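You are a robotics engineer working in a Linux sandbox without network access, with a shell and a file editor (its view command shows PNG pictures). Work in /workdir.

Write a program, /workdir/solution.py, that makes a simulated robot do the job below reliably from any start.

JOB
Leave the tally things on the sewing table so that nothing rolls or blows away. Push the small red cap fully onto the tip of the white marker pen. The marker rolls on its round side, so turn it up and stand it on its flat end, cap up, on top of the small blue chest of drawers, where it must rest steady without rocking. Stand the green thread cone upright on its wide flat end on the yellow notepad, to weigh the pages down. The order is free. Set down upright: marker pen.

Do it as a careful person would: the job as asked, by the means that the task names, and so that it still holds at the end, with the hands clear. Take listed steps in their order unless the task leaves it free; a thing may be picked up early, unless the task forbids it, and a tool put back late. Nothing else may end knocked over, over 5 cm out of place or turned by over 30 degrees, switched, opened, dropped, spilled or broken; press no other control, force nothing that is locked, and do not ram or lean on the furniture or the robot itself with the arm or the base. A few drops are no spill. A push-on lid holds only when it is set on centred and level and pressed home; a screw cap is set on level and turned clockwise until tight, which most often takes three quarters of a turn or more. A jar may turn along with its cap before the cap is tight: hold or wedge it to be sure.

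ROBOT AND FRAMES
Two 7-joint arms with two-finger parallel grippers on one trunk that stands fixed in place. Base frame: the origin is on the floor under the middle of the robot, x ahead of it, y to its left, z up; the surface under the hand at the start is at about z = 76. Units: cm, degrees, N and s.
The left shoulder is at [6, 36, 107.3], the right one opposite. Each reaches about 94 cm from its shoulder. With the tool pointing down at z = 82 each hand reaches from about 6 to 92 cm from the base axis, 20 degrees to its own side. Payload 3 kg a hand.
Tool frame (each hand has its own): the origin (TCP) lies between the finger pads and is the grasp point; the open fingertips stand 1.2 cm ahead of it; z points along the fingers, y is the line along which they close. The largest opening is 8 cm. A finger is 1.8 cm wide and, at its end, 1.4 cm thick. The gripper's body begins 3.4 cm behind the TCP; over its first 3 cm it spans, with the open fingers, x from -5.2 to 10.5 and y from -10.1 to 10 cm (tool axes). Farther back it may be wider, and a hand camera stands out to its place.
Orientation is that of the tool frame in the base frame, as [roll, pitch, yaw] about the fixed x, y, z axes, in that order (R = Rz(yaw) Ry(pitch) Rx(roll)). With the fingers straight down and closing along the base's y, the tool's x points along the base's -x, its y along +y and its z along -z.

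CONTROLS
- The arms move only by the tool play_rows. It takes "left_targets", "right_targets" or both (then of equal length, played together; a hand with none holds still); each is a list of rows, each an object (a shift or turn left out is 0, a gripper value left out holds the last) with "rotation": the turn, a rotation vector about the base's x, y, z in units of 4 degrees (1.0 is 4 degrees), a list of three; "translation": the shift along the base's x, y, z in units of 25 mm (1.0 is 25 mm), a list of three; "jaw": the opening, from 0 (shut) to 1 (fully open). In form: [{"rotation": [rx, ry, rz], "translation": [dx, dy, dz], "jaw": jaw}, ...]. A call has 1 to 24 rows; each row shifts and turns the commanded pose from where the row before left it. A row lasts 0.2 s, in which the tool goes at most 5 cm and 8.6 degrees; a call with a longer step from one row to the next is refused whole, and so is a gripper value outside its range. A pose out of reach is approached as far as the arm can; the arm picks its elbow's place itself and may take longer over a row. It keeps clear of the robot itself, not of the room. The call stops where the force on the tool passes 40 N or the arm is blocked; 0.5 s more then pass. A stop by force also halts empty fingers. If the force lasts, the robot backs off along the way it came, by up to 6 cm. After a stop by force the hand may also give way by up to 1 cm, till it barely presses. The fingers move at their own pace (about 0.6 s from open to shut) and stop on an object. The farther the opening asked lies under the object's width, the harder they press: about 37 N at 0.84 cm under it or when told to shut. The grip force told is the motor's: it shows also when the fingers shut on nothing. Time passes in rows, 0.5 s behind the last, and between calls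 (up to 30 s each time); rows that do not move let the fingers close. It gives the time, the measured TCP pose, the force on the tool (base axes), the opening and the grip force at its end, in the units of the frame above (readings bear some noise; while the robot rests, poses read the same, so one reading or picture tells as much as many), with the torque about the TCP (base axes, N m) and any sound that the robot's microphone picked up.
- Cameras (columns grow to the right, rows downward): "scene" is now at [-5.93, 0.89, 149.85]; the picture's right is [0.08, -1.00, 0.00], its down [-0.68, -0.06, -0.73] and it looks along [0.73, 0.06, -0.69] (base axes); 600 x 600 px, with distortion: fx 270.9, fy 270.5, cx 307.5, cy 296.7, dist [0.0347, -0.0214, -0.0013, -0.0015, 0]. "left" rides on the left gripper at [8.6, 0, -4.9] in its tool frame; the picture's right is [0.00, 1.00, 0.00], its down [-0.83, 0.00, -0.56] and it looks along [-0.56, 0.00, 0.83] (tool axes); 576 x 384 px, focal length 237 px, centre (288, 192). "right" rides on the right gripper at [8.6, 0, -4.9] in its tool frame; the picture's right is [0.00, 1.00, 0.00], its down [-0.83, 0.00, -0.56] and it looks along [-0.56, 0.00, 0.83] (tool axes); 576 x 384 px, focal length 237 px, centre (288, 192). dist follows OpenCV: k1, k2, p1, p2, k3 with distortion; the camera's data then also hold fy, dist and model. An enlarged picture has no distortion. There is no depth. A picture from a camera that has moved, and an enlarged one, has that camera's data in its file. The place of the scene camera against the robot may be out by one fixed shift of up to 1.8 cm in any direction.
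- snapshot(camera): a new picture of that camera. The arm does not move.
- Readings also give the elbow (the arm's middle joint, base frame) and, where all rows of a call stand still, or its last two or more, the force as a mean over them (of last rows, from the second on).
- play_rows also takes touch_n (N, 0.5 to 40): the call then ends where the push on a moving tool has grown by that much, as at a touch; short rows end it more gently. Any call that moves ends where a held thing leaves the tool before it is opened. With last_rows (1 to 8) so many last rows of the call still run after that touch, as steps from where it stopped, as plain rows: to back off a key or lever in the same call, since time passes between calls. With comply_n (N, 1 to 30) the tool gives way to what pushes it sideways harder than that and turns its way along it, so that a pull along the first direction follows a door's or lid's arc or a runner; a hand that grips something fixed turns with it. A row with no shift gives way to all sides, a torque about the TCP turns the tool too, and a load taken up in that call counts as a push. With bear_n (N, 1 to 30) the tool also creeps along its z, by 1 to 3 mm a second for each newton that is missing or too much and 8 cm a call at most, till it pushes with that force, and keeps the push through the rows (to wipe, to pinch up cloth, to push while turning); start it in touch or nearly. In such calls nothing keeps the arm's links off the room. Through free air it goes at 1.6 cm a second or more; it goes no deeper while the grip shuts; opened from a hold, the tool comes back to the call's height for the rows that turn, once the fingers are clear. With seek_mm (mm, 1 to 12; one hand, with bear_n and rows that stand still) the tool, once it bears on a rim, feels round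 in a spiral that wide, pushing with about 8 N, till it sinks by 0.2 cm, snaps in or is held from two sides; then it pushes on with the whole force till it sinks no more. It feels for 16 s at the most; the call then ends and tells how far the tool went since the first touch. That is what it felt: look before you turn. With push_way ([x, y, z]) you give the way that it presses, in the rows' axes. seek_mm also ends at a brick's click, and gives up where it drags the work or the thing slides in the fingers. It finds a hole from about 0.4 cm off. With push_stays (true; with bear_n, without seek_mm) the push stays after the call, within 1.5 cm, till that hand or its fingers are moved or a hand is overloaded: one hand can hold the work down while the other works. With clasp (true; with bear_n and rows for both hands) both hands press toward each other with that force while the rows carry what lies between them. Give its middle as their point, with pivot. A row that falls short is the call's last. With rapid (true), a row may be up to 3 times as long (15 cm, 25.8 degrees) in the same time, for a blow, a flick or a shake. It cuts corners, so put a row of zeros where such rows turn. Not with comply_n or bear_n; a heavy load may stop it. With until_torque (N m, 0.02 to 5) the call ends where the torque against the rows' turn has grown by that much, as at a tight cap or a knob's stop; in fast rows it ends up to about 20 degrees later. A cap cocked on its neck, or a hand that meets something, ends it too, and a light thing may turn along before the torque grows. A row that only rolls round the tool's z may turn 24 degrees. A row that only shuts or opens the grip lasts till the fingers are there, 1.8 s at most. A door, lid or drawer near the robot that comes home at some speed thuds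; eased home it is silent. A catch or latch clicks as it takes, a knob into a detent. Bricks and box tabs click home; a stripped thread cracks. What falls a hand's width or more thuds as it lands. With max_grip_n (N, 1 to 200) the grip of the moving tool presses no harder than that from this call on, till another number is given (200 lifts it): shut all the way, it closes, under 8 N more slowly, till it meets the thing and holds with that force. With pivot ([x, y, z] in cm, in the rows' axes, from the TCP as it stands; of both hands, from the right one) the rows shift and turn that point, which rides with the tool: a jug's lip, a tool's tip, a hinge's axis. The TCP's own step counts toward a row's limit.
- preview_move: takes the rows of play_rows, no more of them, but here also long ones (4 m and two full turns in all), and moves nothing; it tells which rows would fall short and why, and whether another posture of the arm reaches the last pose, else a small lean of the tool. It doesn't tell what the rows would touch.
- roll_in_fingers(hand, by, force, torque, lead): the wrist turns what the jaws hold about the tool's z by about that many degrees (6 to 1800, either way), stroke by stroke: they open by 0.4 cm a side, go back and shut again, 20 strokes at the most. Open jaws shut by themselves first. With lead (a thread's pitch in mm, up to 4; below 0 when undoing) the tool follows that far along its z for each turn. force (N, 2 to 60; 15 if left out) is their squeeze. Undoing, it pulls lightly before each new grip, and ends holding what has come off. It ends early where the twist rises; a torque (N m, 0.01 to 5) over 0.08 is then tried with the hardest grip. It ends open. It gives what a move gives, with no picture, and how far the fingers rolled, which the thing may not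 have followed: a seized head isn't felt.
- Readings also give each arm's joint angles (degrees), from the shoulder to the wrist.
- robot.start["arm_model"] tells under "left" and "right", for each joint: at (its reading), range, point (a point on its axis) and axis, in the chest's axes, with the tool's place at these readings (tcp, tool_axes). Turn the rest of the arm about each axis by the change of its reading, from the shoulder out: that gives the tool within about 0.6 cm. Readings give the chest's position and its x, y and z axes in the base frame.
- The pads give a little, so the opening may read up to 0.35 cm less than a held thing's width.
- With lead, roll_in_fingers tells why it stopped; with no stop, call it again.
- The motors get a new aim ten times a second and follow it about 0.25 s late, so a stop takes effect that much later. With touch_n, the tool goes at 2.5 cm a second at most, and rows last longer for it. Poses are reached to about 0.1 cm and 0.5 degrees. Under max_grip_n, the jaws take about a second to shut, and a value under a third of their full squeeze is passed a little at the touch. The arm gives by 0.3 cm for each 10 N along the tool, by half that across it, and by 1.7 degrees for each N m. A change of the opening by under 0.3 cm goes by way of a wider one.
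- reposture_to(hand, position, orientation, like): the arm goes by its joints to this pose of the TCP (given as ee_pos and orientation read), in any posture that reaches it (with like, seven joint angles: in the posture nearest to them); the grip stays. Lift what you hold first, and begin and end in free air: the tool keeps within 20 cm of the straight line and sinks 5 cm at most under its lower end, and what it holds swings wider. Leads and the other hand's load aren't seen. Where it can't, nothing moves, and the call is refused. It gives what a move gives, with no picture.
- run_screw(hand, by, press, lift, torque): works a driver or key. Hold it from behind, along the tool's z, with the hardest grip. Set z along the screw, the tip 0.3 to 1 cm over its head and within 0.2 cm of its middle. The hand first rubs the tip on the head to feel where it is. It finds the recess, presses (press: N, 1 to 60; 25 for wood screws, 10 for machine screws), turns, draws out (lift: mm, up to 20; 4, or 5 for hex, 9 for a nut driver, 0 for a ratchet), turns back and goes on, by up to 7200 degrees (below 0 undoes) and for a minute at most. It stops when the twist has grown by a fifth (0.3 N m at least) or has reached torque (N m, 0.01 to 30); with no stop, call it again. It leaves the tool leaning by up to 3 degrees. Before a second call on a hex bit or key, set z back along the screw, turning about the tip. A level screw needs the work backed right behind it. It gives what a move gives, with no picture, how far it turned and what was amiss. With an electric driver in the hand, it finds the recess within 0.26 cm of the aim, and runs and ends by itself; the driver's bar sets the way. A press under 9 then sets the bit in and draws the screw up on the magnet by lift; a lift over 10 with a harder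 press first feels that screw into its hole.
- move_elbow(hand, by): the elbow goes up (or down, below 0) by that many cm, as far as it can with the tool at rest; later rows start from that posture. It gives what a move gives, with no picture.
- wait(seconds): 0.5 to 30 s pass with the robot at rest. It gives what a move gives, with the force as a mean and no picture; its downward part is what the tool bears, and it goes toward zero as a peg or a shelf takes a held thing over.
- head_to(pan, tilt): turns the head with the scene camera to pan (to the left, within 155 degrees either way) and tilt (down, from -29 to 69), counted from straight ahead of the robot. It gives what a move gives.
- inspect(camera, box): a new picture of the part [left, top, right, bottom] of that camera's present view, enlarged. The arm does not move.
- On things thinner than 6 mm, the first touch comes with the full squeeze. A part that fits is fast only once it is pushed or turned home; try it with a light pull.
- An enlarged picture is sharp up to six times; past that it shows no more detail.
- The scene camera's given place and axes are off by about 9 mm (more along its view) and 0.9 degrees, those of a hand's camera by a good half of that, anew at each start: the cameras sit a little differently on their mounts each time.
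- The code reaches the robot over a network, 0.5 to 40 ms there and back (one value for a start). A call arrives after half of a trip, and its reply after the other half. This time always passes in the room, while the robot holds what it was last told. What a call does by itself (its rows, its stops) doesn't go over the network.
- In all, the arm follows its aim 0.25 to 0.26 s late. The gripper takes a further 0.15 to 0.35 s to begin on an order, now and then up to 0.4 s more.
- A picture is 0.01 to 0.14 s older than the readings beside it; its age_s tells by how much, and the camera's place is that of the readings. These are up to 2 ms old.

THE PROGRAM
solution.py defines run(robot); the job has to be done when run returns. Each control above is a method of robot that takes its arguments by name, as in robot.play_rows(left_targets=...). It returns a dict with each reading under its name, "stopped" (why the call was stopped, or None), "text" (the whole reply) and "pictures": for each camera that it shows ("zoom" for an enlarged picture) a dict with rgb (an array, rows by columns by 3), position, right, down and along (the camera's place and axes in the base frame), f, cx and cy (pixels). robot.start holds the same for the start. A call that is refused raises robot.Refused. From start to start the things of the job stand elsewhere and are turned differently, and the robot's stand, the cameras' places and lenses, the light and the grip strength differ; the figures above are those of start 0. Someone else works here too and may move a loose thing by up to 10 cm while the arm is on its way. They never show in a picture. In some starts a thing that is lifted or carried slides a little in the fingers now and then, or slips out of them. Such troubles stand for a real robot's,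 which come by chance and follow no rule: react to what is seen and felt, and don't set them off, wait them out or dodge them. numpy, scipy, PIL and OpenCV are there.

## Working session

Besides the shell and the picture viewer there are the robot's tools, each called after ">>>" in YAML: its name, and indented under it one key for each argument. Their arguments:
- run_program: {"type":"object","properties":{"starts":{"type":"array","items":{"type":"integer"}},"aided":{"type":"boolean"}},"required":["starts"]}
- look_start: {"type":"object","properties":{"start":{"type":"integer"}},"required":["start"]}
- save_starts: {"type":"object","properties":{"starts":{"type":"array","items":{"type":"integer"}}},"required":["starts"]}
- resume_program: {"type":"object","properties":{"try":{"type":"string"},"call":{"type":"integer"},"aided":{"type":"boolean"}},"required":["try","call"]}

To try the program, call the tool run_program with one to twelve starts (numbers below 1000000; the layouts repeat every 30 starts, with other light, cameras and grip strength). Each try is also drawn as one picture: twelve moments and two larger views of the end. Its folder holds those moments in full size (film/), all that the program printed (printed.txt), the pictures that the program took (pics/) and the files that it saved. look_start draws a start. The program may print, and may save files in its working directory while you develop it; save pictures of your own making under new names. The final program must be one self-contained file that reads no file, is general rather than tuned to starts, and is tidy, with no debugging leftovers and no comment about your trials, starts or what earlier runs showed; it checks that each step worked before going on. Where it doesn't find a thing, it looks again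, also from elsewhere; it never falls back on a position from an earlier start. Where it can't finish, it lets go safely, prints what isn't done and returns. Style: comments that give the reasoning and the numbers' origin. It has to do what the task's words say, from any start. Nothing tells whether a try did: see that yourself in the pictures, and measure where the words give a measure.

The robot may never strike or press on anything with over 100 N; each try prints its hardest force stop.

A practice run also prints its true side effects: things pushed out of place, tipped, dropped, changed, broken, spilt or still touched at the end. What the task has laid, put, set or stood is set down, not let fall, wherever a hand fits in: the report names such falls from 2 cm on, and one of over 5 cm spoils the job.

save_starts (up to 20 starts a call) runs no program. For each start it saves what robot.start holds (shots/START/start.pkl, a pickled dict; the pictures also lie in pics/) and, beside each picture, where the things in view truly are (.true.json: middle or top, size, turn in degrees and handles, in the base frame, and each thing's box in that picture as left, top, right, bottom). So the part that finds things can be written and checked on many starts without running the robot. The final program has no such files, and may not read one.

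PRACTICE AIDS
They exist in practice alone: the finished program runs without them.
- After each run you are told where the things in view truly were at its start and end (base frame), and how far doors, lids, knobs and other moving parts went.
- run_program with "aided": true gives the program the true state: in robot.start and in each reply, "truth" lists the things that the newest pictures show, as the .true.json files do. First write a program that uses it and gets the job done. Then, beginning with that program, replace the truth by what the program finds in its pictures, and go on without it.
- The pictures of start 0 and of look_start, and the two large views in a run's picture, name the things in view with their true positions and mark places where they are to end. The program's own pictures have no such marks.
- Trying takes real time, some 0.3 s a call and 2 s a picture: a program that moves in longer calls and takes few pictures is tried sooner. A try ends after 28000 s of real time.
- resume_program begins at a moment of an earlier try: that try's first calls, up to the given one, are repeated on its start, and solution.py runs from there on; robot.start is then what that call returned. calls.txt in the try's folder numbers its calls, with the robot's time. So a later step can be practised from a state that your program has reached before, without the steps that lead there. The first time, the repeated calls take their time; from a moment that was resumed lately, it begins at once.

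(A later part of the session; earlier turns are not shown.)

```bash
cd /workdir; cat src/a_head.py src/c_move.py
```

```text
"""Stand the green cone on the notepad, cap the marker and stand it on the chest of drawers.

The marker is first stood on the table, so that one hand can put the cap on from above and
press it home against the table. It is then lifted by its cap on to the chest.

Each round of work begins with a look and does whatever is still missing. A thing that was
moved or has slipped is therefore simply found and taken again.

Units are cm, degrees and N. A pose is a 4x4 matrix; a tool pose that the arm is sent to is a
"stance" [x, y, z, heading, roll, tilt]. Shapes were measured in enlarged hand-camera pictures.
"""
from collections import Counter
from contextlib import suppress
from dataclasses import dataclass
from itertools import product

import cv2
import numpy as np
from scipy.ndimage import map_coordinates
from scipy.optimize import minimize
from scipy.spatial.distance import cdist
from scipy.spatial.transform import Rotation

HANDS = ("left", "right")
UP = np.array([0.0, 0.0, 1.0])
TABLE_Z = 76.0
TABLE_HALF_WIDTH = 40.0
WORK_DEPTH = 62.0           # the loose things are sought this far in from the table's front edge


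class Trouble(Exception):
    """A step did not work; the message says what was seen or felt."""


class Slid(Trouble):
    """The opening changed while a thing was carried."""


class Awkward(Trouble):
    """No grip is free with which a thing could be brought to its place."""

    def __init__(self, shape):
        super().__init__(f"no hand can take the {shape.name} where it has to go")
        self.shape = shape


class Missing(Trouble):
    """A search of the whole table did not find a thing."""


# ---------------------------------------------------------------------------------- geometry

def pose(at=(0, 0, 0), axes="Z", *angles):
    """The pose at a point, turned about its own axes in the order given."""
    matrix = np.eye(4)
    matrix[:3, 3] = at
    for axis, angle in zip(axes, np.radians(angles)):
        i, j = {"X": (1, 2), "Y": (2, 0), "Z": (0, 1)}[axis]
        turn = np.eye(4)
        turn[i, i] = turn[j, j] = np.cos(angle)
        turn[j, i], turn[i, j] = np.sin(angle), -np.sin(angle)
        matrix = matrix @ turn
    return matrix


def moved(matrix, points):
    return np.asarray(points, float) @ matrix[:3, :3].T + matrix[:3, 3]


def local(matrix, points):
    return (np.asarray(points, float) - matrix[:3, 3]) @ matrix[:3, :3]


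def heading_of(vector):
    return np.degrees(np.arctan2(vector[1], vector[0]))


def lathe(*profile):
    """Corner points of a convex round body from its (height, radius) profile."""
    angle = np.linspace(0, 2 * np.pi, 24, endpoint=False)
    return np.vstack([np.c_[r * np.cos(angle), r * np.sin(angle), np.full(24, z)] for z, r in profile])


def block(xs, ys, zs):
    return np.array([(x, y, z) for x in xs for y in ys for z in zs], float)


def surroundings(points, matrix, margin):
    """Points of a thing, moved to its pose and spread by a margin to all sides."""
    return (moved(matrix, points)[:, None] + block(*[(-margin, margin)] * 3)).reshape(-1, 3)


@dataclass(frozen=True)
class Prism:
    """An obstacle: a rectangle with rounded corners, drawn out along z. Covers box and cylinder."""
    centre: tuple
    half: tuple
    radius: float = 0.0

    def distance(self, points):
        beyond = np.abs(points - self.centre) - self.half
        flat = np.hypot(*np.moveaxis(np.maximum(beyond[..., :2], 0), -1, 0))
        flat += np.minimum(beyond[..., :2].max(-1), 0) - self.radius
        high = beyond[..., 2]
        return np.hypot(np.maximum(flat, 0), np.maximum(high, 0)) + np.minimum(np.maximum(flat, high), 0)

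    def corners(self):
        if self.radius:
            return lathe((-self.half[2], self.radius), (self.half[2], self.radius)) + self.centre
        return block(*[(-half, half) for half in self.half]) + self.centre


def post(x, y, low, high, radius):
    return Prism((x, y, (low + high) / 2), (0, 0, (high - low) / 2), radius)


def crate(xs, ys, zs):
    limits = np.array([xs, ys, zs], float)
    return Prism(tuple(limits.mean(1)), tuple(np.diff(limits)[:, 0] / 2))


# ------------------------------------------------------------------------------------ things

@dataclass(frozen=True, eq=False)
class Shape:
    """A kind of thing. Its origin is the middle of the face it stands on, z runs up its axis."""
    name: str
    colour: str
    coloured: list          # convex parts that show this colour
    plain: list             # its other convex parts
    prisms: list
    height: float
    lying: tuple = None     # on its side: height of the origin, and lean of the axis from upright
    spins: tuple = (0,)     # turns about its axis from which a fit is begun
    glossy: tuple = ()      # flat faces that glare may turn white

    @property
    def middle(self):
        """The point of the axis in the middle of the coloured parts."""
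        heights = self.coloured[0][:, 2]
        return UP * (heights.min() + heights.max()) / 2

    def parts(self, matrix):
        """Corner points of all its convex parts, at a pose."""
        return [moved(matrix, part) for part in self.coloured + self.plain]


RADIUS = 0.9                # of both barrel and cap
BARREL_TOP = 8.75           # the cap's mouth comes to rest here when it is home
NECK_TOP = 11.25            # a cap that misses the neck stands on it at this height
CAP_HEIGHT = 4.7
BARREL = lathe((0, RADIUS), (BARREL_TOP, RADIUS))
CAP_TOP = lathe((CAP_HEIGHT, 0.74))
CAP_PARTS = [lathe((0, RADIUS), (4.48, RADIUS), (CAP_HEIGHT, 0.74)),
             block((0.85, 1.25), (-0.17, 0.17), (0.8, 4.33))]       # the clip marks the cap's x

PEN = Shape("marker pen", "red",
            [lathe((BARREL_TOP, 0.55), (10.8, 0.55), (11.3, 0.3)), lathe((11.3, 0.18), (11.9, 0.18), (12.2, 0.02))],
            [BARREL], [post(0, 0, 0, 12.2, RADIUS)], 12.2, (RADIUS, 90))
CAP = Shape("cap", "red", CAP_PARTS, [], [post(0, 0, 0, CAP_HEIGHT, 1.1)], CAP_HEIGHT,
            (RADIUS, 90), (60, 180, 300), (CAP_TOP,))
CAPPED = Shape("capped marker", "red", [part + UP * BARREL_TOP for part in CAP_PARTS], [BARREL],
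               [post(0, 0, 0, 13.45, 1.1)], BARREL_TOP + CAP_HEIGHT, (RADIUS, 90), (60, 180, 300),
               (CAP_TOP + UP * BARREL_TOP,))
CONE = Shape("green cone", "green", [lathe((0.5, 3.4), (10.3, 2.44), (10.7, 1.3))], [lathe((10.7, 1.2), (12, 1.2))],
             [post(0, 0, 0, top, radius) for top, radius in ((5, 3.4), (8, 2.9), (10.5, 2.5), (12, 1.2))],
             12.0, (3.42, 95.5))
PAD = Shape("notepad", "yellow", [block((-10.5, 10.5), (-13.7, 13.7), (0.4, 0.8))], [],
            [crate((-10.5, 10.5), (-13.7, 13.7), (0, 0.8))], 0.8, None, (0, 45, 90, 135))
CHEST = Shape("chest of drawers", "slate", [block((-8, 8), (-9, 9), (0, 12.2))], [],
              [crate((-8, 8), (-9, 9), (0, 12.2)), crate((-10.8, 10.8), (-4, 4), (0, 8.6))],  # with handles
              12.2, None, (0, 30, 60, 90, 120, 150))

# The fixed fittings, from the middle of the table's front edge (x inward, y to the left).
FITTINGS = [post(14.5, -4, 0, 53, 1.0),                             # pole of the thread stand
            crate((4, 26), (-5, -3), (49.5, 51.5)),                 # its cross arm
            post(7.5, -4, 0, 7.2, 5.0), post(7.5, -4, 0, 14.2, 0.6),   # empty plate and spindle
            post(21.5, -4, 0, 7.2, 5.0), post(21.5, -4, 0, 19.2, 3.4),  # plate with the red cone
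            crate((35, 90), (13, 27), (0, 25)), crate((40, 52), (15, 24), (0, 31)),  # sewing machine
            crate((47, 68), (-7, 0), (0, 7))]                       # brush
# Other red things, with 1.3 cm to spare for an error in their place: on the table the red cone and
# the brush's handle, and on the notepad the binding strip, which may be at either end.
RED_FITTINGS = [post(21.5, -4, 6, 19, 4.6), crate((45.5, 69.5), (-8.5, 1.5), (3, 8))]
BINDING = [block((-11.8, 11.8), (13 * end, 17.3 * end), (0, 1)) for end in (1, -1)]

# ------------------------------------------------------------------------------------ moving

def tool_pose(stance):
    """At heading 0 and tilt 0 the fingers point down and the camera is on the robot's side.

    A positive tilt raises the camera. The heading is not wrapped: it follows the last joint.
    """
    return pose(stance[:3], "ZXY", stance[3], stance[4], stance[5] + 180)


def tool_turns(stances):
    angles = stances[..., 3:].reshape(-1, 3) + (0, 0, 180)
    return Rotation.from_euler("ZXY", angles, degrees=True).as_matrix().reshape(stances.shape[:-1] + (3, 3))


def stance_of(matrix, near):
    heading, roll, tilt = Rotation.from_matrix(matrix[:3, :3] * (-1, 1, -1)).as_euler("ZXY", degrees=True)
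    return np.r_[matrix[:3, 3], near + (heading - near + 180) % 360 - 180, roll, tilt]


def shifted(stances, shift):
    return stances + np.concatenate([shift, np.zeros_like(shift)], -1)


def drawn_back(stances, distance):
    return shifted(stances, -distance * tool_turns(stances)[..., 2])


def upright(hold, foot, heading):
    """The stance at which a thing, at the pose hold in the tool, stands upright on the point foot."""
    x, y, z = hold[:3, 2] * (-1, 1, -1)
    stance = np.array([0, 0, 0, heading, np.degrees(np.arcsin(y)), np.degrees(np.arctan2(-x, z))])
    return shifted(stance, foot - moved(tool_pose(stance), hold[:3, 3]))


def subdivide(paths, cm, degrees):
    """Paths (..., waypoint, 6) in steps no longer than given, without their first points."""
    pieces = []
    for start, end in zip(np.moveaxis(paths, -2, 0)[:-1], np.moveaxis(paths, -2, 0)[1:]):
        change = end - start
        longest = max(np.linalg.norm(change[..., :3], axis=-1).max() / cm,
                      np.linalg.norm(change[..., 3:], axis=-1).max() / degrees)
        count = int(np.ceil(longest - 1e-6))
        pieces += [start + change * (i + 1) / count for i in range(count)]
    return np.stack(pieces or [paths[..., -1, :]], -2)


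# Balls (x, y, z, radius) that fill out the hand in the tool frame, as the other hand's camera shows it.
HAND_BALLS = np.array(
    [(0, y, -5.9, 2.5) for y in np.linspace(-7.8, 7.8, 9)]                  # the slim, wide body
    + [(x, y, -4.7, 1.3) for x in (-0.9, 0.9) for y in (-8.9, 8.9)]
    + [(-3.7, 0, -6, 2.0), (-3.7, 0, -7.5, 2.0)]                            # a block on its back
    + [(9.2, 0, -6, 2.0), (6.8, 0, -7.5, 1.2), (4.5, 0, -8.5, 1.2)]         # the camera on its stalk
    + [(0, y, -8.5, 3.0) for y in np.linspace(-7.4, 7.4, 6)]
    + [(0, y, -13, 3.4) for y in (-6.6, 6.6)]                               # knob and cable
    + [(0, 0, z, 5.3) for z in (-14, -18, -22, -26)])                       # the wrist
FINGER_BALLS = np.array([(0, 0.7, 0.3, 1.0), (0, 0.9, -1.2, 1.1), (0, 1.5, -2.8, 1.5)])
# Balls on the forearm: how far back from the wrist, how far toward its side plate, radius.
FOREARM_BALLS = np.array([(0, 0, 6), (0, 8, 5), (6, 8, 4.5), (12, 7.5, 4.5), (19, 4, 5.5), (26, 0, 6.3),
                          (32, 0, 6.5), (39, 0, 7.5)])


class Chain:
    """One arm's joints, worked out for many postures at once."""

    def __init__(self, model, chest, plate_side):
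        self.points, self.axes = moved(chest, model["point"]), np.array(model["axis"]) @ chest[:3, :3].T
        self.tcp, self.tool = moved(chest, model["tcp"]), chest[:3, :3] @ np.array(model["tool_axes"]).T
        self.at, self.limits, self.plate_side = np.array(model["at"]), np.array(model["range"]), plate_side

    def forward(self, joints):
        """The tool's place and axes, and a point and the axis of each joint."""
        turn, shift, points, axes = np.eye(3)[None], np.zeros((len(joints), 3)), [], []
        for point, axis, angle in zip(self.points, self.axes, np.radians(joints - self.at).T[..., None, None]):
            cross = np.cross(np.eye(3), axis)
            points.append(turn @ point + shift)
            turn = turn @ (np.eye(3) + np.sin(angle) * cross + (1 - np.cos(angle)) * cross @ cross)
            axes.append(turn @ axis)
            shift = points[-1] - turn @ point
        return turn @ self.tcp + shift, turn @ self.tool, np.stack(points, 1), np.stack(axes, 1)

    def forearm(self, points, axes):
        back = axes[:, 4] * np.sign(((points[:, 3] - points[:, 4]) * axes[:, 4]).sum(1, keepdims=True))
        return (points[:, None, 4] + back[:, None] * FOREARM_BALLS[:, :1]
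                + self.plate_side * axes[:, None, 5] * FOREARM_BALLS[:, 1:2])

    def follow(self, joints, steps):
        """Joint angles, miss in cm and forearm balls at each step of paths (path, step, 6).

        Like the robot, this takes the least joint motion that does each step.
        """
        angles, misses, forearms = [], [], []
        for place, turn in zip(np.moveaxis(steps[..., :3], 1, 0), np.moveaxis(tool_turns(steps), 1, 0)):
            for last in (False, False, False, True):
                tcp, tool, points, axes = self.forward(joints)
                # 30 cm of shift weigh as much as a radian of turn.
                error = np.c_[(place - tcp) / 30, np.cross(tool, turn, axis=1).sum(2) / 2]
                if not last:
                    rates = np.concatenate([np.cross(axes, tcp[:, None] - points) / 30, axes], 2)
                    pull = np.linalg.solve(rates.transpose(0, 2, 1) @ rates + 1e-3 * np.eye(6), error[..., None])
                    joints = joints + np.degrees(rates @ pull)[..., 0]
            angles.append(joints)
            misses.append(30 * np.linalg.norm(error, axis=1))
            forearms.append(self.forearm(points, axes))
        return np.stack(angles, 1), np.stack(misses, 1), np.stack(forearms, 1)


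class Link:
    """The robot, with its latest readings."""

    def __init__(self, robot):
        self.robot, self.readings = robot, dict(robot.start)

    def call(self, name, **arguments):
        try:
            reply = getattr(self.robot, name)(**arguments)
        except self.robot.Refused as refusal:
            raise Trouble(f"the robot refused {name}: {refusal}") from None
        self.readings.update(reply)
        return reply


class Arm:
    """One arm with its gripper and camera."""

    LEAST_ROOM = 0.4        # cm; things are placed to about 0.3 cm
    LEAST_MARGIN = 5.0      # degrees; at a joint's limit the robot swings its elbow far out

    def __init__(self, name, link):
        self.name, self.link = name, link
        start = link.readings
        chest = np.eye(4)
        chest[:3] = np.c_[np.transpose(start["chest axes"]), start["chest position"]]
        self.chain = Chain(start["arm_model"][name], chest, -1 if name == "left" else 1)
        self.home = self.aim = stance_of(self.pose, 0)
        self.gains = white_gains(start["pictures"][name])
        self.mount = calibrate_mount(start["pictures"][name], self.opening)
        self.load = self.hold = None    # the shape that is held, and its pose in the tool frame
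        self.scene = self.other = None

    def reading(self, key):
        return np.array(self.link.readings[f"{self.name}_{key}"], float)

    @property
    def pose(self):
        return pose(self.reading("ee_pos"), "ZYX", *self.reading("orientation")[::-1])

    @property
    def stance(self):
        return stance_of(self.pose, self.aim[3])

    @property
    def opening(self):
        return float(self.reading("opening"))

    # Pictures

    def view_of(self, picture):
        tool = self.pose
        parts = [HAND_FRONT] + [finger for part in FINGER_PARTS for finger in finger_points(part, self.opening)]
        return View(picture, tool @ self.mount, self.gains, [moved(tool, part) for part in parts],
                    self.load and {self.load: tool @ self.hold})

    def snapshot(self):
        return self.link.call("snapshot", camera=self.name)["pictures"][self.name]

    def close_up(self, points):
        """An enlarged picture that takes in these points."""
        lens = self.link.robot.start["pictures"][self.name]
        size = np.array(lens["rgb"].shape[1::-1])
        seen = local(self.pose @ self.mount, points)
        pixels = np.clip(seen[:, :2] / np.maximum(seen[:, 2:], 1) * lens["f"] + (lens["cx"], lens["cy"]), 0, size)
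        # A box of the picture's own proportions; past six times an enlargement shows no more.
        box = np.floor(size * np.clip((np.ptp(pixels, axis=0) / size).max(), 1 / 6, 1))
        corner = np.clip(np.round((pixels.min(0) + pixels.max(0) - box) / 2), 0, size - box)
        reply = self.link.call("inspect", camera=self.name, box=[int(edge) for edge in (*corner, *(corner + box))])
        return reply["pictures"]["zoom"]

    # Planning

    def balls(self):
        """Middles and radii of the balls that fill out this arm as it stands."""
        _, _, points, axes = self.chain.forward(self.reading("joint angles")[None])
        return (np.vstack([moved(self.pose, HAND_BALLS[:, :3]), self.chain.forearm(points, axes)[0]]),
                np.r_[HAND_BALLS[:, 3], FOREARM_BALLS[:, 2]])

    def room(self, centres, radii, obstacles, floor):
        """The least gap between balls (..., ball, 3) and the obstacles, the floor and the other arm."""
        gaps = centres[..., 2] - floor
        for matrix, prisms in obstacles:
            inside = local(matrix, centres)
            for prism in prisms:
                gaps = np.minimum(gaps, prism.distance(inside))
        # The robot keeps its arms a few cm apart, and would leave the path to do so.
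        others, other_radii = self.other.balls()
        apart = cdist(centres.reshape(-1, 3), others) - other_radii - 4
        return (np.minimum(gaps, apart.min(1).reshape(gaps.shape)) - radii).min(-1)

    def cost(self, paths, joints, opening, obstacles, load=None, floor=None, ends_only=False):
        """What speaks against each path (path, waypoint, 6), and the joint angles at its end.

        The cost is infinite where a path is out of reach or blocked. load is a held (shape, hold).
        With a floor given the hand is at work there, and only the fingers may come down to it.
        ends_only is for looking ahead, where the way between two stances is chosen later.
        """
        steps = subdivide(paths, *((8, 18) if ends_only else (2, 8)))
        checked = slice(-1, None) if ends_only else slice(None)
        tips = np.vstack(finger_points(FINGER_BALLS[:, :3], opening))
        tip_radii = np.tile(FINGER_BALLS[:, 3], 2)
        if load:
            shape, hold = load
            radius = shape.prisms[0].radius
            axis = np.outer(np.linspace(radius, shape.height - radius, 7), UP)
            tips, tip_radii = np.vstack([tips, moved(hold, axis)]), np.r_[tip_radii, np.full(7, radius)]
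        turns, places = np.swapaxes(tool_turns(steps[:, checked]), -1, -2), steps[:, checked, None, :3]
        room = np.minimum(self.room(HAND_BALLS[:, :3] @ turns + places, HAND_BALLS[:, 3], obstacles, floor or TABLE_Z),
                          self.room(tips @ turns + places, tip_radii, obstacles, 0 if floor else TABLE_Z))
        costs, joints = np.full(len(paths), np.inf), np.broadcast_to(joints, (len(paths), 7)).copy()
        free = np.flatnonzero(room.min(1) > self.LEAST_ROOM)
        if len(free):
            angles, misses, forearms = self.chain.follow(joints[free], steps[free])
            room = np.minimum(room[free], self.room(forearms[:, checked], FOREARM_BALLS[:, 2], obstacles, TABLE_Z))
            margin = np.minimum(angles - self.chain.limits[:, 0], self.chain.limits[:, 1] - angles).min(2)
            # The arm loses a way to move when it is stretched (elbow under 27 degrees) or the wrist is straight.
            margin = np.minimum(margin, angles[..., 3] - 27)
            straight = np.exp(-(angles[..., 5] / 10) ** 2)
            crowding = 30 * np.exp(-np.abs(room) / 1.2) + (30 * np.exp(-np.abs(margin) / 8) + 6 * straight)[:, checked]
            swing = np.abs(np.diff(angles, axis=1, prepend=joints[free, None])).max(2).sum(1)
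            allowed = (room.min(1) > self.LEAST_ROOM) & (margin.min(1) > self.LEAST_MARGIN) & (misses.max(1) < 0.5)
            costs[free] = np.where(allowed, crowding.max(1) + crowding.mean(1) + swing / 40, np.inf)
            joints[free] = angles[:, -1]
        return costs, joints

    def route(self, goal, opening):
        """The best way to a stance: straight, or up, across (perhaps nearer the robot) and down."""
        start, (inward, leftward) = self.aim, self.scene.table[:3, :2].T
        paths = [np.linspace(start, goal, 5)]
        for rise in (0, 4, 9, 15, 23):
            up, down = start.copy(), goal.copy()
            up[2] = down[2] = max(start[2], goal[2]) + rise
            for nearer, turned in product((0, 12, 24), (0.5, 0, 1)):
                between = shifted((up + down) / 2, -nearer * inward)
                between[3:] = up[3:] + turned * (down - up)[3:]
                paths.append([start, up, between, down, goal])
        if self.load and goal[2] > start[2] + 6:    # a load may also stay low until it is well over the table
            for share, x, y in product((0.3, 0.6), (0, 4, 8), (0, -4, 4)):
                low = shifted(start + share * (goal - start), x * inward + y * leftward)
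                high = low.copy()
                low[2], high[2] = start[2], goal[2]
                paths.append([start, low, high, (high + goal) / 2, goal])
        paths, load = np.array(paths), self.load and (self.load, self.hold)
        legs = np.linalg.norm(np.diff(paths[..., :3], axis=1), axis=2)
        costs = legs.sum(1) / 12
        if load:    # a thing that slips out bounces about a third as far as it fell, and should stay on the table
            points = np.linspace(paths[:, :-1, :3], paths[:, 1:, :3], 7)
            scatter = np.maximum(points[..., 2] - TABLE_Z, 1) / 3
            risk = np.exp(-np.maximum(self.scene.from_edge(points), 0) / scatter) + scatter / 30
            costs += 2 * (risk.mean(0) * legs).sum(1)
        # The short ways are tried first, as one of them mostly does.
        for batch in np.array_split(np.argsort(costs), [4, 16]):
            against = self.cost(paths[batch], self.reading("joint angles"), opening, self.scene.obstacles(), load)[0]
            if np.isfinite(against).any():
                return paths[batch[np.argmin(against + costs[batch])]][1:]
        return None

    # Moving

    def play(self, stances, opening=None, cm=3.0, degrees=7.0, **options):
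        """Go through stances on straight lines; returns why the robot stopped early, or None."""
        steps = subdivide(np.vstack([self.aim, stances]), cm, degrees)
        turns = Rotation.from_matrix(tool_turns(np.vstack([self.aim, steps])))
        # Rows count shifts in 2.5 cm and turns in 4 degrees, and the jaw in its full 8 cm.
        rows = [{"translation": (shift / 2.5).tolist(), "rotation": (turn / 4).tolist()} for shift, turn in
                zip(np.diff(steps[:, :3], axis=0, prepend=self.aim[None, :3]),
                    (turns[1:] * turns[:-1].inv()).as_rotvec(degrees=True))]
        if opening is not None:
            rows[0]["jaw"] = opening / 8
        # A load that slides down drags over the table, so it is felt for after every 4.5 cm.
        count = int(np.clip(4.5 / cm, 1, 24)) if self.load else 24
        for first in range(0, len(rows), count):
            before = self.opening
            reply = self.link.call("play_rows", **{self.name + "_targets": rows[first:first + count]}, **options)
            self.aim = steps[:first + count][-1]
            off = self.stance - self.aim
            # The robot counts on from its aim, but from where it is after a stop or a miss.
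            if reply["stopped"] or np.linalg.norm(off[:3]) > 0.3 or np.linalg.norm(off[3:]) > 1.2:
                self.aim = self.stance
            if self.load and before - self.opening > 0.15:
                raise Slid(f"the {self.load.name} slid in the fingers")
            if reply["stopped"]:
                return reply["stopped"]
            if np.linalg.norm(off[:3]) > 1.5 or np.linalg.norm(off[3:]) > 5:
                raise Trouble(f"the {self.name} hand fell short by {np.linalg.norm(off[:3]):.1f} cm")
        return None

    def go(self, stances, opening=None, **options):
        """Like play, for a move on which nothing should be met."""
        stopped = self.play(stances, opening, **options)
        if stopped:
            raise Trouble(f"the {self.name} hand was stopped: {stopped}")

    def travel(self, goals, opening=None):
        """Go to the first of the goals to which there is a free way, and return its index."""
        for rise in (0, 4, 4):      # a hand that is hemmed in may get free by going straight up
            if rise:
                self.go([shifted(self.aim, UP * rise)], cm=0.5)
            for index, goal in enumerate(goals):
                path = self.route(goal, max(self.opening, opening or 0))
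                if path is not None:
                    self.go(path, opening, cm=1.5 if self.load else 3.0)
                    return index
        raise Trouble(f"there is no free way for the {self.name} hand")

    def grip(self, opening, **options):
        """Open or shut the fingers; the further rows give them time to get there."""
        self.link.call("play_rows", **{self.name + "_targets": [{"jaw": opening / 8}, {}, {}]}, **options)
```

```bash
cd /workdir; sed -n 1,380p src/d_job.py
```

```text
# ----------------------------------------------------------------------------------- the job

GOOD_FIT = 0.33             # misfit; a right match leaves under 0.2, a wrong one mostly over 0.5
HOVER = 7.0                 # this far back from a grip the thing is in the middle of the picture
CLEAR_Z = 91.0              # with the TCP this high the fingers pass over cone, chest and standing pen
HEADINGS = np.arange(-240, 241, 15)
TILTS = (-45, -35, -25, -12, 0, 15, 30, 45, 60, 75)
LYING_TILTS = {-35: 8, -25: 0, -18: 0, -12: 0, -5: 0, 5: 8, 15: 12}     # with what speaks against each
HOOK_LEAN = 22.0            # leaning so, the cap's low rim passes the neck's top before its high rim lands


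@dataclass(frozen=True)
class Grip:
    """How a kind of thing is taken."""
    standing: dict          # heights on its axis to choose from when it stands, each with what speaks against it
    lying: dict             # the same when it lies
    width: float
    opening: float          # with which the fingers come to it
    askew: int              # the most by which this opening lets them come askew to it when it lies
    lift: float = 2.5       # how high over a surface it is carried


# Standing things are taken high, so that their tops stay off the gripper's body. A lying one is
# taken near its middle, yet far enough from its foot for the hand to clear the table once it is level.
# The cone can slide 3.2 cm and still be held; it should then not yet catch on the pad.
GRIPS = {CONE: Grip({9.2: 0}, {7.0: 0, 8.5: 5}, 5.2, 8.0, 24, 4.2),
         PEN: Grip({7.0: 0}, {5.8: 0, 4.6: 2, 7.0: 12, 8.0: 20}, 1.7, 4.5, 36),
         CAP: Grip({2.5: 0, 3.3: 5}, {2.5: 0, 3.2: 3}, 1.8, 4.5, 36),
         CAPPED: Grip({11.25: 0}, {6.5: 0, 5.0: 3, 8.0: 3, 11.25: 10}, 1.7, 4.5, 36)}


def settled(hold):
    """The pose of a thing in the tool once the flat pads have pushed it straight and to their middle."""
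    axis = hold[:3, 2]
    on_axis = moved(hold, UP * (-hold[:3, 3] @ axis))
    turn = np.eye(4)
    turn[:3, :3] = Rotation.align_vectors([axis * (1, 0, 1)], [axis])[0].as_matrix()
    return pose(on_axis * (1, 0, 1)) @ turn @ pose(-on_axis) @ hold


def framing(shape, matrix, margin):
    """Points that a picture of a thing's coloured parts has to take in."""
    return surroundings(np.vstack(shape.coloured), matrix, margin)


class Job:
    def __init__(self, robot):
        self.link = Link(robot)
        self.arms = [Arm(name, self.link) for name in HANDS]
        self.scene = None
        self.loose = [CHEST, CONE, PAD, CAP, PEN]       # large things first: they hide the small ones

    # Finding things

    def scene_view(self, picture=None):
        picture = picture or self.link.call("snapshot", camera="scene")["pictures"]["scene"]
        camera = np.eye(4)
        camera[:3] = np.c_[picture["right"], picture["down"], picture["along"], picture["position"]]
        return View(picture, camera, white_gains(picture))

    def survey(self):
        pictures = self.link.robot.start["pictures"]
        hand_views = [arm.view_of(pictures[arm.name]) for arm in self.arms]
        views = hand_views + [self.scene_view(pictures["scene"])]
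        table = find_table(views)
        for pan in (0, 45, -45, 90, -90):
            if table is None:
                self.link.call("head_to", pan=pan, tilt=45)
                views.append(self.scene_view())
                table = find_table(views)
        if table is None:
            raise Trouble("the table was not found")
        self.scene = Scene(table)
        for arm, other in zip(self.arms, self.arms[::-1]):
            arm.scene, arm.other = self.scene, other
        for arm, view in zip(self.arms, hand_views):
            self.look(arm, view)

    def look(self, arm, view=None):
        """Bring what is known of the loose things up to date with what a hand's camera shows."""
        scene, things = self.scene, self.scene.things
        view = view or arm.view_of(arm.snapshot())
        close_ups = {}

        def explains(shape, point):
            gap = view.project(moved(things[shape], shape.middle)) - view.project(point)
            return np.linalg.norm(gap) * view.depth(point) / view.f < 1.5

        def close_up(point):
            pixel = tuple(view.project(point).round())
            if pixel not in close_ups:
                close_ups[pixel] = arm.view_of(arm.close_up(point + block(*[(-2.8, 2.8)] * 3)))
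            return close_ups[pixel]

        for shape in self.loose:
            if shape is arm.load:
                continue
            known, lacking = scene.agreement(view, shape)
            unseen = shape in things and known == np.inf
            patches = scene.patches(view, shape)
            if shape.colour != "red":
                results = [scene.match(view, shape, *patch) for patch in patches]
            elif unseen or lacking < 0.5 or shape in things and any(explains(shape, point) for point, _ in patches):
                continue
            else:   # a few pixels wide in the whole picture, so each patch that may be it is enlarged
                results = [scene.match(close_up(point), shape, point, floor) for point, floor in patches
                           if not any(other.colour == "red" and explains(other, point) for other in things)]
            error, matrix = best(results)
            # What is known gives way only to a clearly better match.
            if error < (0.08 if unseen else min(0.6 * known, GOOD_FIT)):
                things[shape] = matrix
            elif 0.55 < lacking < np.inf and view.depth(things[shape][:3, 3]) < 40:     # farther off, a pole may hide it
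                scene.forget(shape)

    def focus(self, arm, shape, picture=None):
        """Measure a thing from close by, where it is thought to be; forget it if it is not there."""
        matrix = self.scene.things.get(shape)
        if matrix is None:
            return False
        view = arm.view_of(picture or arm.close_up(framing(shape, matrix, 1.0)))
        point = moved(matrix, shape.middle)
        error, matrix = self.scene.match(view, shape, point, self.scene.floor(point))
        # The glossy table mirrors things and so widens their outlines; a match just where it was expected may be poorer.
        if error < GOOD_FIT or error < 1.7 * GOOD_FIT and np.linalg.norm(moved(matrix, shape.middle) - point) < 0.4:
            self.scene.things[shape] = matrix
            return True
        self.scene.forget(shape)
        return False

    def nearest_arms(self, point):
        return sorted(self.arms, key=lambda arm: np.linalg.norm(arm.chain.points[0] - point))

    def peer(self, point, side=0):
        """Look at a point from above, from a height at which the hand clears all loose things."""
        facing = heading_of(self.scene.table[:3, 0]) + side
        stances = np.array([(0, 0, 0, facing + turn, 0, tilt) for tilt in (15, 0, 30, -15) for turn in (0, -25, 25, -50, 50)], float)
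        for stance in stances:
            camera = tool_pose(stance) @ CAMERA_MOUNT
            sight = camera[:3, :3] @ (0, -0.1, 1)       # a little above the picture's middle, off the fingers
            stance[:3] = point + sight * (TABLE_Z + 27 + camera[2, 3] - point[2]) / sight[2] - camera[:3, 3]
        for arm in self.nearest_arms(point):
            costs = arm.cost(np.stack([np.tile(arm.aim, (len(stances), 1)), stances], 1), arm.reading("joint angles"),
                             8, self.scene.obstacles(), ends_only=True)[0] + np.arange(len(stances)) / 5
            if np.isfinite(costs).any():
                arm.travel(stances[np.argsort(costs)[:min(np.isfinite(costs).sum(), 4)]], 8.0)
                self.look(arm)
                return

    def likely_points(self, shape):
        """Where to look for a thing: where it last was, where the head sees its colour, then all over."""
        if shape in self.scene.last_seen:
            yield self.scene.last_seen[shape][:3, 3], 0
        for point, _ in self.scene.patches(self.scene_view(), shape):
            yield point, 0
        for side in (0, -70, 70):
            for x, y in ((14, 22), (14, -24), (32, 22), (34, -24), (14, 4), (48, -20)):
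                yield moved(self.scene.table, (x, y, 0)), side

    def need(self, shape):
        """The pose of a thing, after a search if it is not known."""
        if shape not in self.scene.things and any(arm.load for arm in self.arms):
            raise Trouble(f"the {shape.name} is out of sight, and a search needs empty hands")
        for point, side in self.likely_points(shape) if shape not in self.scene.things else ():
            try:
                self.peer(point, side)
            except Trouble as trouble:
                print(f"While looking for the {shape.name}: {trouble}.")
            if shape in self.scene.things:
                break
        if shape not in self.scene.things:
            raise Missing(f"the {shape.name} is nowhere to be seen on the table")
        return self.scene.things[shape]

    def check_hold(self, arm, picture=None):
        """Make sure that the load is still held, and measure how it now sits in the fingers."""
        shape = arm.load
        if not 0.75 < arm.opening / GRIPS[shape].width < 1.4:
            raise Trouble(f"the {shape.name} is no longer in the fingers")
        for margin in (1.2, 5.0):
            view = arm.view_of(picture or arm.close_up(framing(shape, arm.pose @ arm.hold, margin)))
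            error, hold = self.scene.match_held(view, shape, arm.pose, arm.hold)
            if error < GOOD_FIT:
                arm.hold = hold
                return
            picture = None
        raise Trouble(f"the {shape.name} does not show in the fingers as it should")

    # Choosing grips and places

    def grips(self, shape, matrix):
        """Stances from which a thing can be gripped, what speaks against each, and where on it they grip."""
        grip = GRIPS[shape]
        if stands(matrix):
            choices = [(along, heading, tilt, cost) for along, cost in grip.standing.items()
                       for heading in HEADINGS for tilt in TILTS]
        else:
            # The camera is on the side of its top, so that it still shows when the thing is turned up.
            # Where room is short the pads may close askew: they then turn the thing into line.
            choices = [(along, heading_of(matrix[:3, 2]) + turn + askew, tilt, cost + abs(askew) / 2 + tilt_cost)
                       for along, cost in grip.lying.items() for tilt, tilt_cost in LYING_TILTS.items()
                       for turn in (-180, 180) for askew in range(-grip.askew, grip.askew + 1, 12)]
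        alongs, headings, tilts, costs = np.array(choices, float).T
        points = moved(matrix, np.outer(alongs, UP))
        # The corners of the fingertips, 1.2 cm ahead and 0.9 cm aside, stay 0.2 cm off the surface.
        lowest = 1.2 * np.cos(np.radians(tilts)) + 0.9 * np.abs(np.sin(np.radians(tilts)))
        points[:, 2] = np.maximum(points[:, 2], self.scene.floor(points[0]) + lowest + 0.2)
        stances = np.c_[points, headings, 0 * tilts, tilts]
        turns = tool_turns(stances)
        balls = local(matrix, HAND_BALLS[:, :3] @ np.swapaxes(turns, 1, 2) + points[:, None])
        gaps = np.min([prism.distance(balls) - HAND_BALLS[:, 3] for prism in shape.prisms], (0, 2))
        costs[gaps < 0.5] = np.inf
        if shape in (CAP, CAPPED) and stands(matrix):
            # The clip stays off the pads if it points within 35 degrees of the way along them.
            across = np.abs(turns[..., 1] @ matrix[:3, 0])
            costs += 3 * across + 25 * (across > 0.62)
        return stances, costs, alongs

    def reach(self, arm, origins, joints, stances, shape, floor, hook=False):
        """The cost of working at each of some stances, coming from origins, and the joints there."""
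        under = [base for base in (CHEST, PAD) if abs(TABLE_Z + base.height - floor) < 0.3]
        obstacles = self.scene.obstacles(skip=[shape, *under, *[PEN] * hook])
        away = drawn_back(stances, 1 if hook else HOVER)
        costs, joints = arm.cost(np.stack([np.broadcast_to(origins, away.shape), away], 1), joints,
                                 GRIPS[shape].opening, obstacles, floor=floor, ends_only=True)
        free = np.isfinite(costs)
        if free.any():
            more, joints[free] = arm.cost(np.stack([away, stances], 1)[free], joints[free], GRIPS[shape].opening,
                                          obstacles, floor=floor)
            costs[free] += more
        return costs, joints

    def places(self, arm, origin, joints, shape, hold, spots):
        """Stances that stand a held thing on one of spots [(foot, cost)], best first, with cost and joints."""
        stances = np.array([upright(hold, np.zeros(3), heading) for heading in HEADINGS])
        stances = np.vstack([shifted(stances, np.tile(foot, (len(stances), 1))) for foot, _ in spots])
        foot = spots[0][0]
        hook = shape is CAP and PEN in self.scene.things and bool(np.linalg.norm(foot - self.neck_top()) < 3)
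        costs, joints = self.reach(arm, origin, joints, stances, shape, TABLE_Z if hook else foot[2], hook)
        costs += np.repeat([cost for _, cost in spots], len(HEADINGS))
        order = np.argsort(costs)[:np.isfinite(costs).sum()]
        return stances[order], costs[order], joints[order]

    def plan(self, arm, shape, stages):
        """Grips, best first, with which a thing can be stood at a spot of each stage in turn.

        A stage is (spots, height of the thing's origin over the spot).
        """
        matrix = self.scene.things[shape]
        stances, costs, alongs = self.grips(shape, matrix)
        floor = self.scene.floor(moved(matrix, shape.middle))
        more, joints = self.reach(arm, arm.aim, arm.reading("joint angles"), stances, shape, floor)
        costs += more
        totals, good = np.full(len(stances), np.inf), 0
        # Where a thing can be put depends on where and at what tilt it is gripped, not on the heading.
        while good < 10 and np.isfinite(costs).any():
            first = np.argmin(costs)
            origin, posture, onward = stances[first], joints[first], 0
            hold = settled(np.linalg.inv(tool_pose(origin)) @ matrix)
            for index, (spots, rise) in enumerate(stages):
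                ends, end_costs, end_joints = self.places(arm, origin, posture, shape, hold @ pose(-UP * rise), spots)
                if not len(ends):
                    onward += 100 if index else np.inf      # after a first stage it can be taken anew
                    break
                origin, posture, onward = ends[0], end_joints[0], onward + end_costs[0]
            alike = (alongs == alongs[first]) & (stances[:, 5] == stances[first, 5])
            totals[alike], costs[alike] = costs[alike] + onward, np.inf
            good += onward < 100
        return stances[np.argsort(totals)[:min(np.isfinite(totals).sum(), 6)]]

    def spots_on(self, base):
        """The middle of the chest or pad, and places round it that are still well in from the edges."""
        matrix, (half_x, half_y, _) = self.need(base), base.prisms[0].half
        offsets = [(x * (half_x - 6), y * (half_y - 6)) for x in (0, -1, 1) for y in (0, -1, 1)]
        return [(moved(matrix, (x, y, base.height)), 2.5 * np.hypot(x, y)) for x, y in offsets]

    def free_spots(self, shape, near, at_least=0.0):
        """Places on the table where a thing can stand with room round it: near a point, but that far from it."""
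        grid = np.array([(x, y, 0) for x in range(5, 35, 2) for y in range(-35, 36, 2)], float)
        feet = moved(self.scene.table, grid)
        room = np.min([prism.distance(local(matrix, feet + 5 * UP))
                       for matrix, prisms in self.scene.obstacles(skip=(shape, PAD)) for prism in prisms], 0)
        costs = 50 * np.exp(-room / 3) + 70 * np.exp(-self.scene.from_edge(feet) / 4)
        # The level hand needs room behind it, which the front of the table has; and a short way is a safe one.
        way = np.linalg.norm((feet - near)[:, :2], axis=1)
        costs += grid[:, 0] / 3 + way / 6 + (way / 8) ** 2
        if CAP in self.scene.things:    # the hand that takes the cap is 20 cm wide
            costs += 10 * np.exp((12 - np.linalg.norm(feet - moved(self.scene.things[CAP], CAP.middle), axis=1)) / 2)
        spots = []
        for index in np.argsort(costs):
            foot = feet[index]
            free = room[index] > shape.prisms[0].radius + 2 and way[index] >= at_least and not self.scene.over(PAD, foot, -7)
            if free and len(spots) < 10 and all(np.linalg.norm(foot - other) > 4.5 for other, _ in spots):
                spots.append((foot, costs[index]))
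        return spots

    def neck_top(self):
        return moved(self.scene.things[PEN], UP * NECK_TOP)

    # Taking and setting down

    def approach(self, shape, stages):
        """Bring a hand over a thing and see it from there; returns the arm and the stance of its grip."""
        watching, doubted = None, False
        for _ in range(6):
            point = moved(self.need(shape), shape.middle)
            onward = stages()
            for arm in self.nearest_arms(point):
                grips = self.plan(arm, shape, onward)
                if len(grips):
                    break
            else:
                if watching or doubted:
                    raise Awkward(shape)
                self.scene.forget(shape)    # it may have been seen wrongly from afar
                doubted = True
                continue
            # The hand stays high until it has looked, for things may have been moved meanwhile.
            stations = drawn_back(grips, HOVER)
            stations[:, 2] = np.maximum(stations[:, 2], CLEAR_Z)
            near = (np.linalg.norm((stations - arm.aim)[:, :3], axis=1) < 3) & (np.abs(stations - arm.aim)[:, 3:].max(1) < 8)
            if arm is watching and near.any():
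                return arm, grips[near.argmax()]
            arm.travel(stations, GRIPS[shape].opening)
            self.look(arm)
            watching = arm if self.focus(arm, shape) else None
        raise Trouble(f"the {shape.name} was never where the last look had shown it")

    def confirm(self, arm, shape):
        """Measure a thing afresh; returns by how much its place had to be put right."""
        before = self.scene.things[shape]
        if self.focus(arm, shape):
            after = self.scene.things[shape]
            shift = moved(after, shape.middle) - moved(before, shape.middle)
            if np.linalg.norm(shift) < 0.8 and after[:3, 2] @ before[:3, 2] > 0.99:
                return shift
        raise Trouble(f"the {shape.name} has been moved")

    def take(self, shape, stages):
        """Pick a thing up in a grip that suits the stages that stages() names; returns the arm."""
        arm, grip = self.approach(shape, stages)
        hover = drawn_back(grip, HOVER)
        arm.travel([hover])
        try:
            # The last look is from between the fingers, where it is the most exact. A stop takes effect
            # 0.25 s late, so the last bit, where the fingertips come near the table, is crept.
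            for short, step in ((0.7, 0.5), (0, 0.1)):
                grip = shifted(grip, self.confirm(arm, shape))
                if arm.play([drawn_back(grip, short)], cm=step, touch_n=4) and np.linalg.norm((arm.aim - grip)[:3]) > 0.4:
                    raise Trouble(f"the fingers touched something on their way to the {shape.name}")
            arm.grip(0)
            if abs(arm.opening - GRIPS[shape].width) > 0.8:
                raise Trouble(f"the fingers shut to {arm.opening:.1f} cm, which is not the {shape.name}'s width")
        except Trouble:
            arm.grip(GRIPS[shape].opening)
            arm.play([hover], cm=1.0)
            raise
        arm.load, arm.hold = shape, settled(np.linalg.inv(arm.pose) @ self.scene.remove(shape))
        self.lift(arm)
        return arm

    def lift(self, arm):
        """Raise the load to the height at which it is carried, and see how it sits."""
        for _ in range(4):
            points = np.vstack(arm.load.parts(arm.pose @ arm.hold))
            lack = self.scene.floor(points.mean(0)) + GRIPS[arm.load].lift - points[:, 2].min()
            if lack < 0.7:
                return
            with suppress(Slid):
                arm.go([shifted(arm.aim, UP * lack)], cm=1.0)
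            self.check_hold(arm)

    def bring(self, arm, spots, height):
        """Carry the load to that height over the best of the spots; returns the spot."""
        for _ in range(4):
            stances = self.places(arm, arm.aim, arm.reading("joint angles"), arm.load, arm.hold, spots)[0][:8]
            if not len(stances):
                break
            try:
                chosen = stances[arm.travel([shifted(stance, UP * height) for stance in stances])]
                return moved(tool_pose(chosen), arm.hold[:3, 3])
```

```bash
cd /workdir; sed -n 380,800p src/d_job.py
```

```text
                return moved(tool_pose(chosen), arm.hold[:3, 3])
            except Slid:
                self.check_hold(arm)
                self.lift(arm)
        raise Trouble(f"the {arm.name} hand cannot bring the {arm.load.name} to its place")

    def set_down(self, arm, spots):
        """Stand the load upright on one of the spots that spots() names, let go and draw back."""
        shape = arm.load
        for _ in range(4):
            foot = self.bring(arm, spots(), GRIPS[shape].lift)
            self.check_hold(arm)
            self.look(arm)
            if min(np.linalg.norm(foot - other) for other, _ in spots()) < 1.5:
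                break
        else:
            raise Trouble(f"the place for the {shape.name} kept changing")
        heading = arm.aim[3]
        arm.go([upright(arm.hold, foot + UP * 2.0, heading)], cm=0.7, degrees=3)
        if not arm.play([upright(arm.hold, foot - UP * 1.2, heading)], cm=0.15, touch_n=2):
            raise Trouble(f"the {shape.name} met no surface where it was to stand")
        self.let_go(arm, foot)

    def let_go(self, arm, foot):
        """Release a load that stands on the point foot, draw back and see that it stays standing."""
        shape = arm.load
        self.scene.things[shape] = pose(foot)
        arm.load = arm.hold = None
        # Loosened first, the fingers still hem it in while it settles on its foot.
        arm.grip(arm.opening + 0.6)
        arm.grip(GRIPS[shape].opening)
        arm.go([drawn_back(arm.aim, HOVER)], cm=1.0)
        self.look(arm)
        if not self.focus(arm, shape) or not stands(self.scene.things[shape]):
            raise Trouble(f"the {shape.name} does not stand where it was set down")

    def give_up_load(self, arm):
        """Lower whatever is between the fingers until it bears on something, let go and rise."""
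        arm.grip(0)     # fingers that have just lost a thing take a moment to meet
        drop = arm.aim[2] - self.scene.floor(arm.aim[:3]) - 1.5
        if arm.opening > 0.5 and drop > 0:
            with suppress(Trouble):
                arm.play([shifted(arm.aim, -UP * drop)], cm=0.3, touch_n=2)
        self.scene.last_seen[arm.load] = pose((*arm.aim[:2], self.scene.floor(arm.aim[:3])))
        opening = GRIPS[arm.load].opening
        arm.load = arm.hold = None
        arm.grip(opening)
        arm.go([shifted(arm.aim, UP * np.clip(CLEAR_Z - arm.aim[2], 4, 12))], cm=0.5, touch_n=4)
        self.look(arm)

    # Capping

    def line_up(self, arm):
        """Hold the cap over the pen, and measure both in one picture, so that camera errors cancel."""
        for _ in range(4):
            if not stands(self.need(PEN)):
                raise Trouble("the pen is no longer standing")
            top = self.bring(arm, [(self.neck_top(), 0)], 3.0)
            # A tilted hand looks down along the cap, which then hides the neck: it is held just so far
            # beyond the pen that the lines of sight past its clip clear the neck, 2.5 to 5.5 cm under it.
            x, _, z = (tool_pose(upright(arm.hold, np.zeros(3), 0)) @ arm.mount)[:3, 3]
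            hidden_from = min(x - (1.3 + x) * (z + below) / max(z - rim, 0.1)
                              for rim in (0, CAP_HEIGHT) for below in (2.5, 5.5))
            with suppress(Slid):
                arm.travel([shifted(arm.aim, moved(pose((0, 0, 0), "Z", arm.aim[3]), (max(0.6 - hidden_from, 0), 0, 0)))])
            self.look(arm)
            if PEN in self.scene.things:
                picture = arm.close_up(np.vstack([framing(PEN, self.scene.things[PEN], 0.5),
                                                  framing(CAP, arm.pose @ arm.hold, 0.5)]))
                self.check_hold(arm, picture)
                if self.focus(arm, PEN, picture) and np.linalg.norm(self.neck_top() - top) < 1.0:
                    return
        raise Trouble("the cap could not be lined up with the pen")

    def slip_on(self, arm):
        """Get the cap's mouth 1 cm down over the neck; returns whether it went.

        The bore is only some 0.3 mm wider than the neck. If a straight try lands on the neck, the
        cap is leaned, its low rim is hooked round the neck, and it is straightened as it sinks.
        """
        top, heading = self.neck_top(), arm.aim[3]

        def at(rise, aside=0.0, lean=0.0):
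            stance = upright(arm.hold, np.zeros(3), heading) + (0, 0, 0, 0, 0, lean)
            mouth = top + moved(pose((0, 0, 0), "Z", heading), (aside, 0, rise))
            return shifted(stance, mouth - moved(tool_pose(stance), arm.hold[:3, 3]))

        def feel(*stances):
            return arm.play(stances, cm=0.15, degrees=3, touch_n=3)

        def mouth_height():
            return moved(arm.pose, arm.hold[:3, 3])[2] - top[2]

        arm.go([at(3.0), at(1.6)], cm=0.7)
        if not feel(at(-1.0)):
            return True
        if mouth_height() < 0.55:    # higher up it stands on the nib, too far off for the hook
            top[2] += mouth_height()
            ways = np.array([[at(0.55), at(0.5, 0.25 * side, HOOK_LEAN * side)] for side in (1, -1)])
            costs = arm.cost(ways, arm.reading("joint angles"), arm.opening, self.scene.obstacles(skip=(PEN,)))[0]
            side = (1, -1)[np.argmin(costs)]
            lean = HOOK_LEAN * side
            arm.go([at(0.55)])
            if np.isfinite(costs.min()):
                feel(at(0.5, 0.25 * side, lean), at(0.1, 0.25 * side, lean), at(0, -0.3 * side, lean),
                     at(-0.25, -0.3 * side), at(-1.0))
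            if mouth_height() < -0.8:
                return True
        arm.go([shifted(arm.aim, UP * 0.6), at(1.6), at(3.0)], cm=0.5, degrees=4)
        return False

    def press_home(self, arm):
        """Push the cap down, with the table bearing the pen; returns whether it is heard or seen to be home."""
        for force in (22, 30):
            reply = self.link.call("play_rows", **{arm.name + "_targets": [{}] * 24}, bear_n=force, push_way=[0, 0, -1])
            arm.aim = arm.stance
            if "snap" in reply["text"]:
                return True
        self.check_hold(arm)
        if moved(arm.pose, arm.hold[:3, 3])[2] < self.scene.things[PEN][2, 3] + BARREL_TOP + 0.1:
            return True
        arm.go([shifted(arm.aim, UP * 5.5)], cm=0.5)
        return False

    def cap_pen(self):
        """Cap the standing pen and carry it by its cap on to the chest."""
        arm = self.take(CAP, lambda: [([(self.neck_top(), 0)], 0), (self.spots_on(CHEST), BARREL_TOP)])
        for _ in range(5):
            self.line_up(arm)
            if self.slip_on(arm) and self.press_home(arm):
                break
        else:
            raise Trouble("the cap would not go home on the pen")
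        foot = self.scene.remove(PEN)[:3, 3]
        self.loose = [CHEST, CONE, PAD, CAPPED]
        arm.load, arm.hold = CAPPED, arm.hold @ pose(-UP * BARREL_TOP)
        if arm.aim[2] - foot[2] > CAPPED.height - 1:    # the cap has slid and is barely held: take it anew
            self.let_go(arm, foot)
        else:
            self.lift(arm)
            self.set_down(arm, lambda: self.spots_on(CHEST))

    # The two errands

    def stands_on(self, shape, base):
        matrix = self.need(shape)
        self.need(base)
        return (stands(matrix) and self.scene.over(base, matrix[:3, 3], 3.5)
                and abs(matrix[2, 3] - TABLE_Z - base.height) < 1)

    def transfer(self, shape, spots):
        self.set_down(self.take(shape, lambda: [(spots(), 0)]), spots)

    def stand_on_table(self, shape, at_least=0.0):
        near = moved(self.need(shape), shape.middle)
        self.transfer(shape, lambda: self.free_spots(shape, near, at_least))

    def cone_step(self):
        """Do the next thing for the cone; returns True if nothing was left to do."""
        if self.stands_on(CONE, PAD):
            return True
        self.transfer(CONE, lambda: self.spots_on(PAD))
        return False

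    def marker_step(self):
        """Do the next thing for the marker; returns True if nothing was left to do."""
        if CAPPED in self.loose:
            if self.stands_on(CAPPED, CHEST):
                return True
            self.transfer(CAPPED, lambda: self.spots_on(CHEST))
        else:
            self.need(CAP)
            self.need(CHEST)
            if stands(self.need(PEN)):
                self.cap_pen()
            else:
                self.stand_on_table(PEN)
        return False

    def recover(self):
        """After trouble: stand what is still held on the table, or else let it go gently."""
        for arm in self.arms:
            shape = arm.load
            if shape:
                with suppress(Trouble):
                    self.check_hold(arm)
                    self.set_down(arm, lambda: self.free_spots(shape, arm.aim[:3]))
            if arm.load:
                with suppress(Trouble):
                    self.give_up_load(arm)

    def park(self, arm):
        """Take a hand back to a little over where it began, if there is a free way."""
        if np.linalg.norm((arm.aim - arm.home)[:2]) > 1:
            with suppress(Trouble):
                arm.travel([shifted(arm.home, UP * rise) for rise in (3, 8, 14)], 8.0)
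                self.look(arm)

    def attempt(self, step):
        """Repeat an errand's step until nothing is left to do; returns whether that was reached."""
        setbacks, in_the_way = Counter(), None
        for _ in range(16):
            try:
                if in_the_way:
                    self.stand_on_table(in_the_way, at_least=8.0)
                elif step():
                    return True
                in_the_way = None
            except Trouble as trouble:
                print(f"Setback: {trouble}.")
                self.recover()
                setbacks[str(trouble)] += 1
                if isinstance(trouble, Missing) or setbacks[str(trouble)] > 3:
                    break
                # What cannot go in one move may go in two, and what hems the cap in is mostly the pen.
                awkward = isinstance(trouble, Awkward) and not in_the_way
                in_the_way = {CAP: PEN}.get(trouble.shape, trouble.shape) if awkward else None
        return False

    def run(self):
        """Do the job; returns what is not done."""
        self.survey()
        errands = [(self.cone_step, "the cone does not stand on the notepad"),
                   (self.marker_step, "the marker does not stand capped on the chest")]
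        # The standing marker is easily upset, so it comes last. But where the cone is far from both
        # hands, one arm must reach round the thread stand for it, and is badly posed for fine work after.
        if all(np.linalg.norm((self.need(CONE)[:3, 3] - arm.home[:3])[:2]) > 40 for arm in self.arms):
            errands.reverse()
        for _ in range(2):      # the second round sees to what was undone in the meantime
            undone = []
            for step, text in errands:
                if not self.attempt(step):
                    undone.append(text)
                for arm in self.arms:
                    self.park(arm)
        return undone


def run(robot):
    try:
        undone = Job(robot).run()
    except Trouble as trouble:
        undone = [str(trouble), "neither the cone nor the marker has been put away"]
    print("Not done: " + "; ".join(undone) + "." if undone else "Done.")
```

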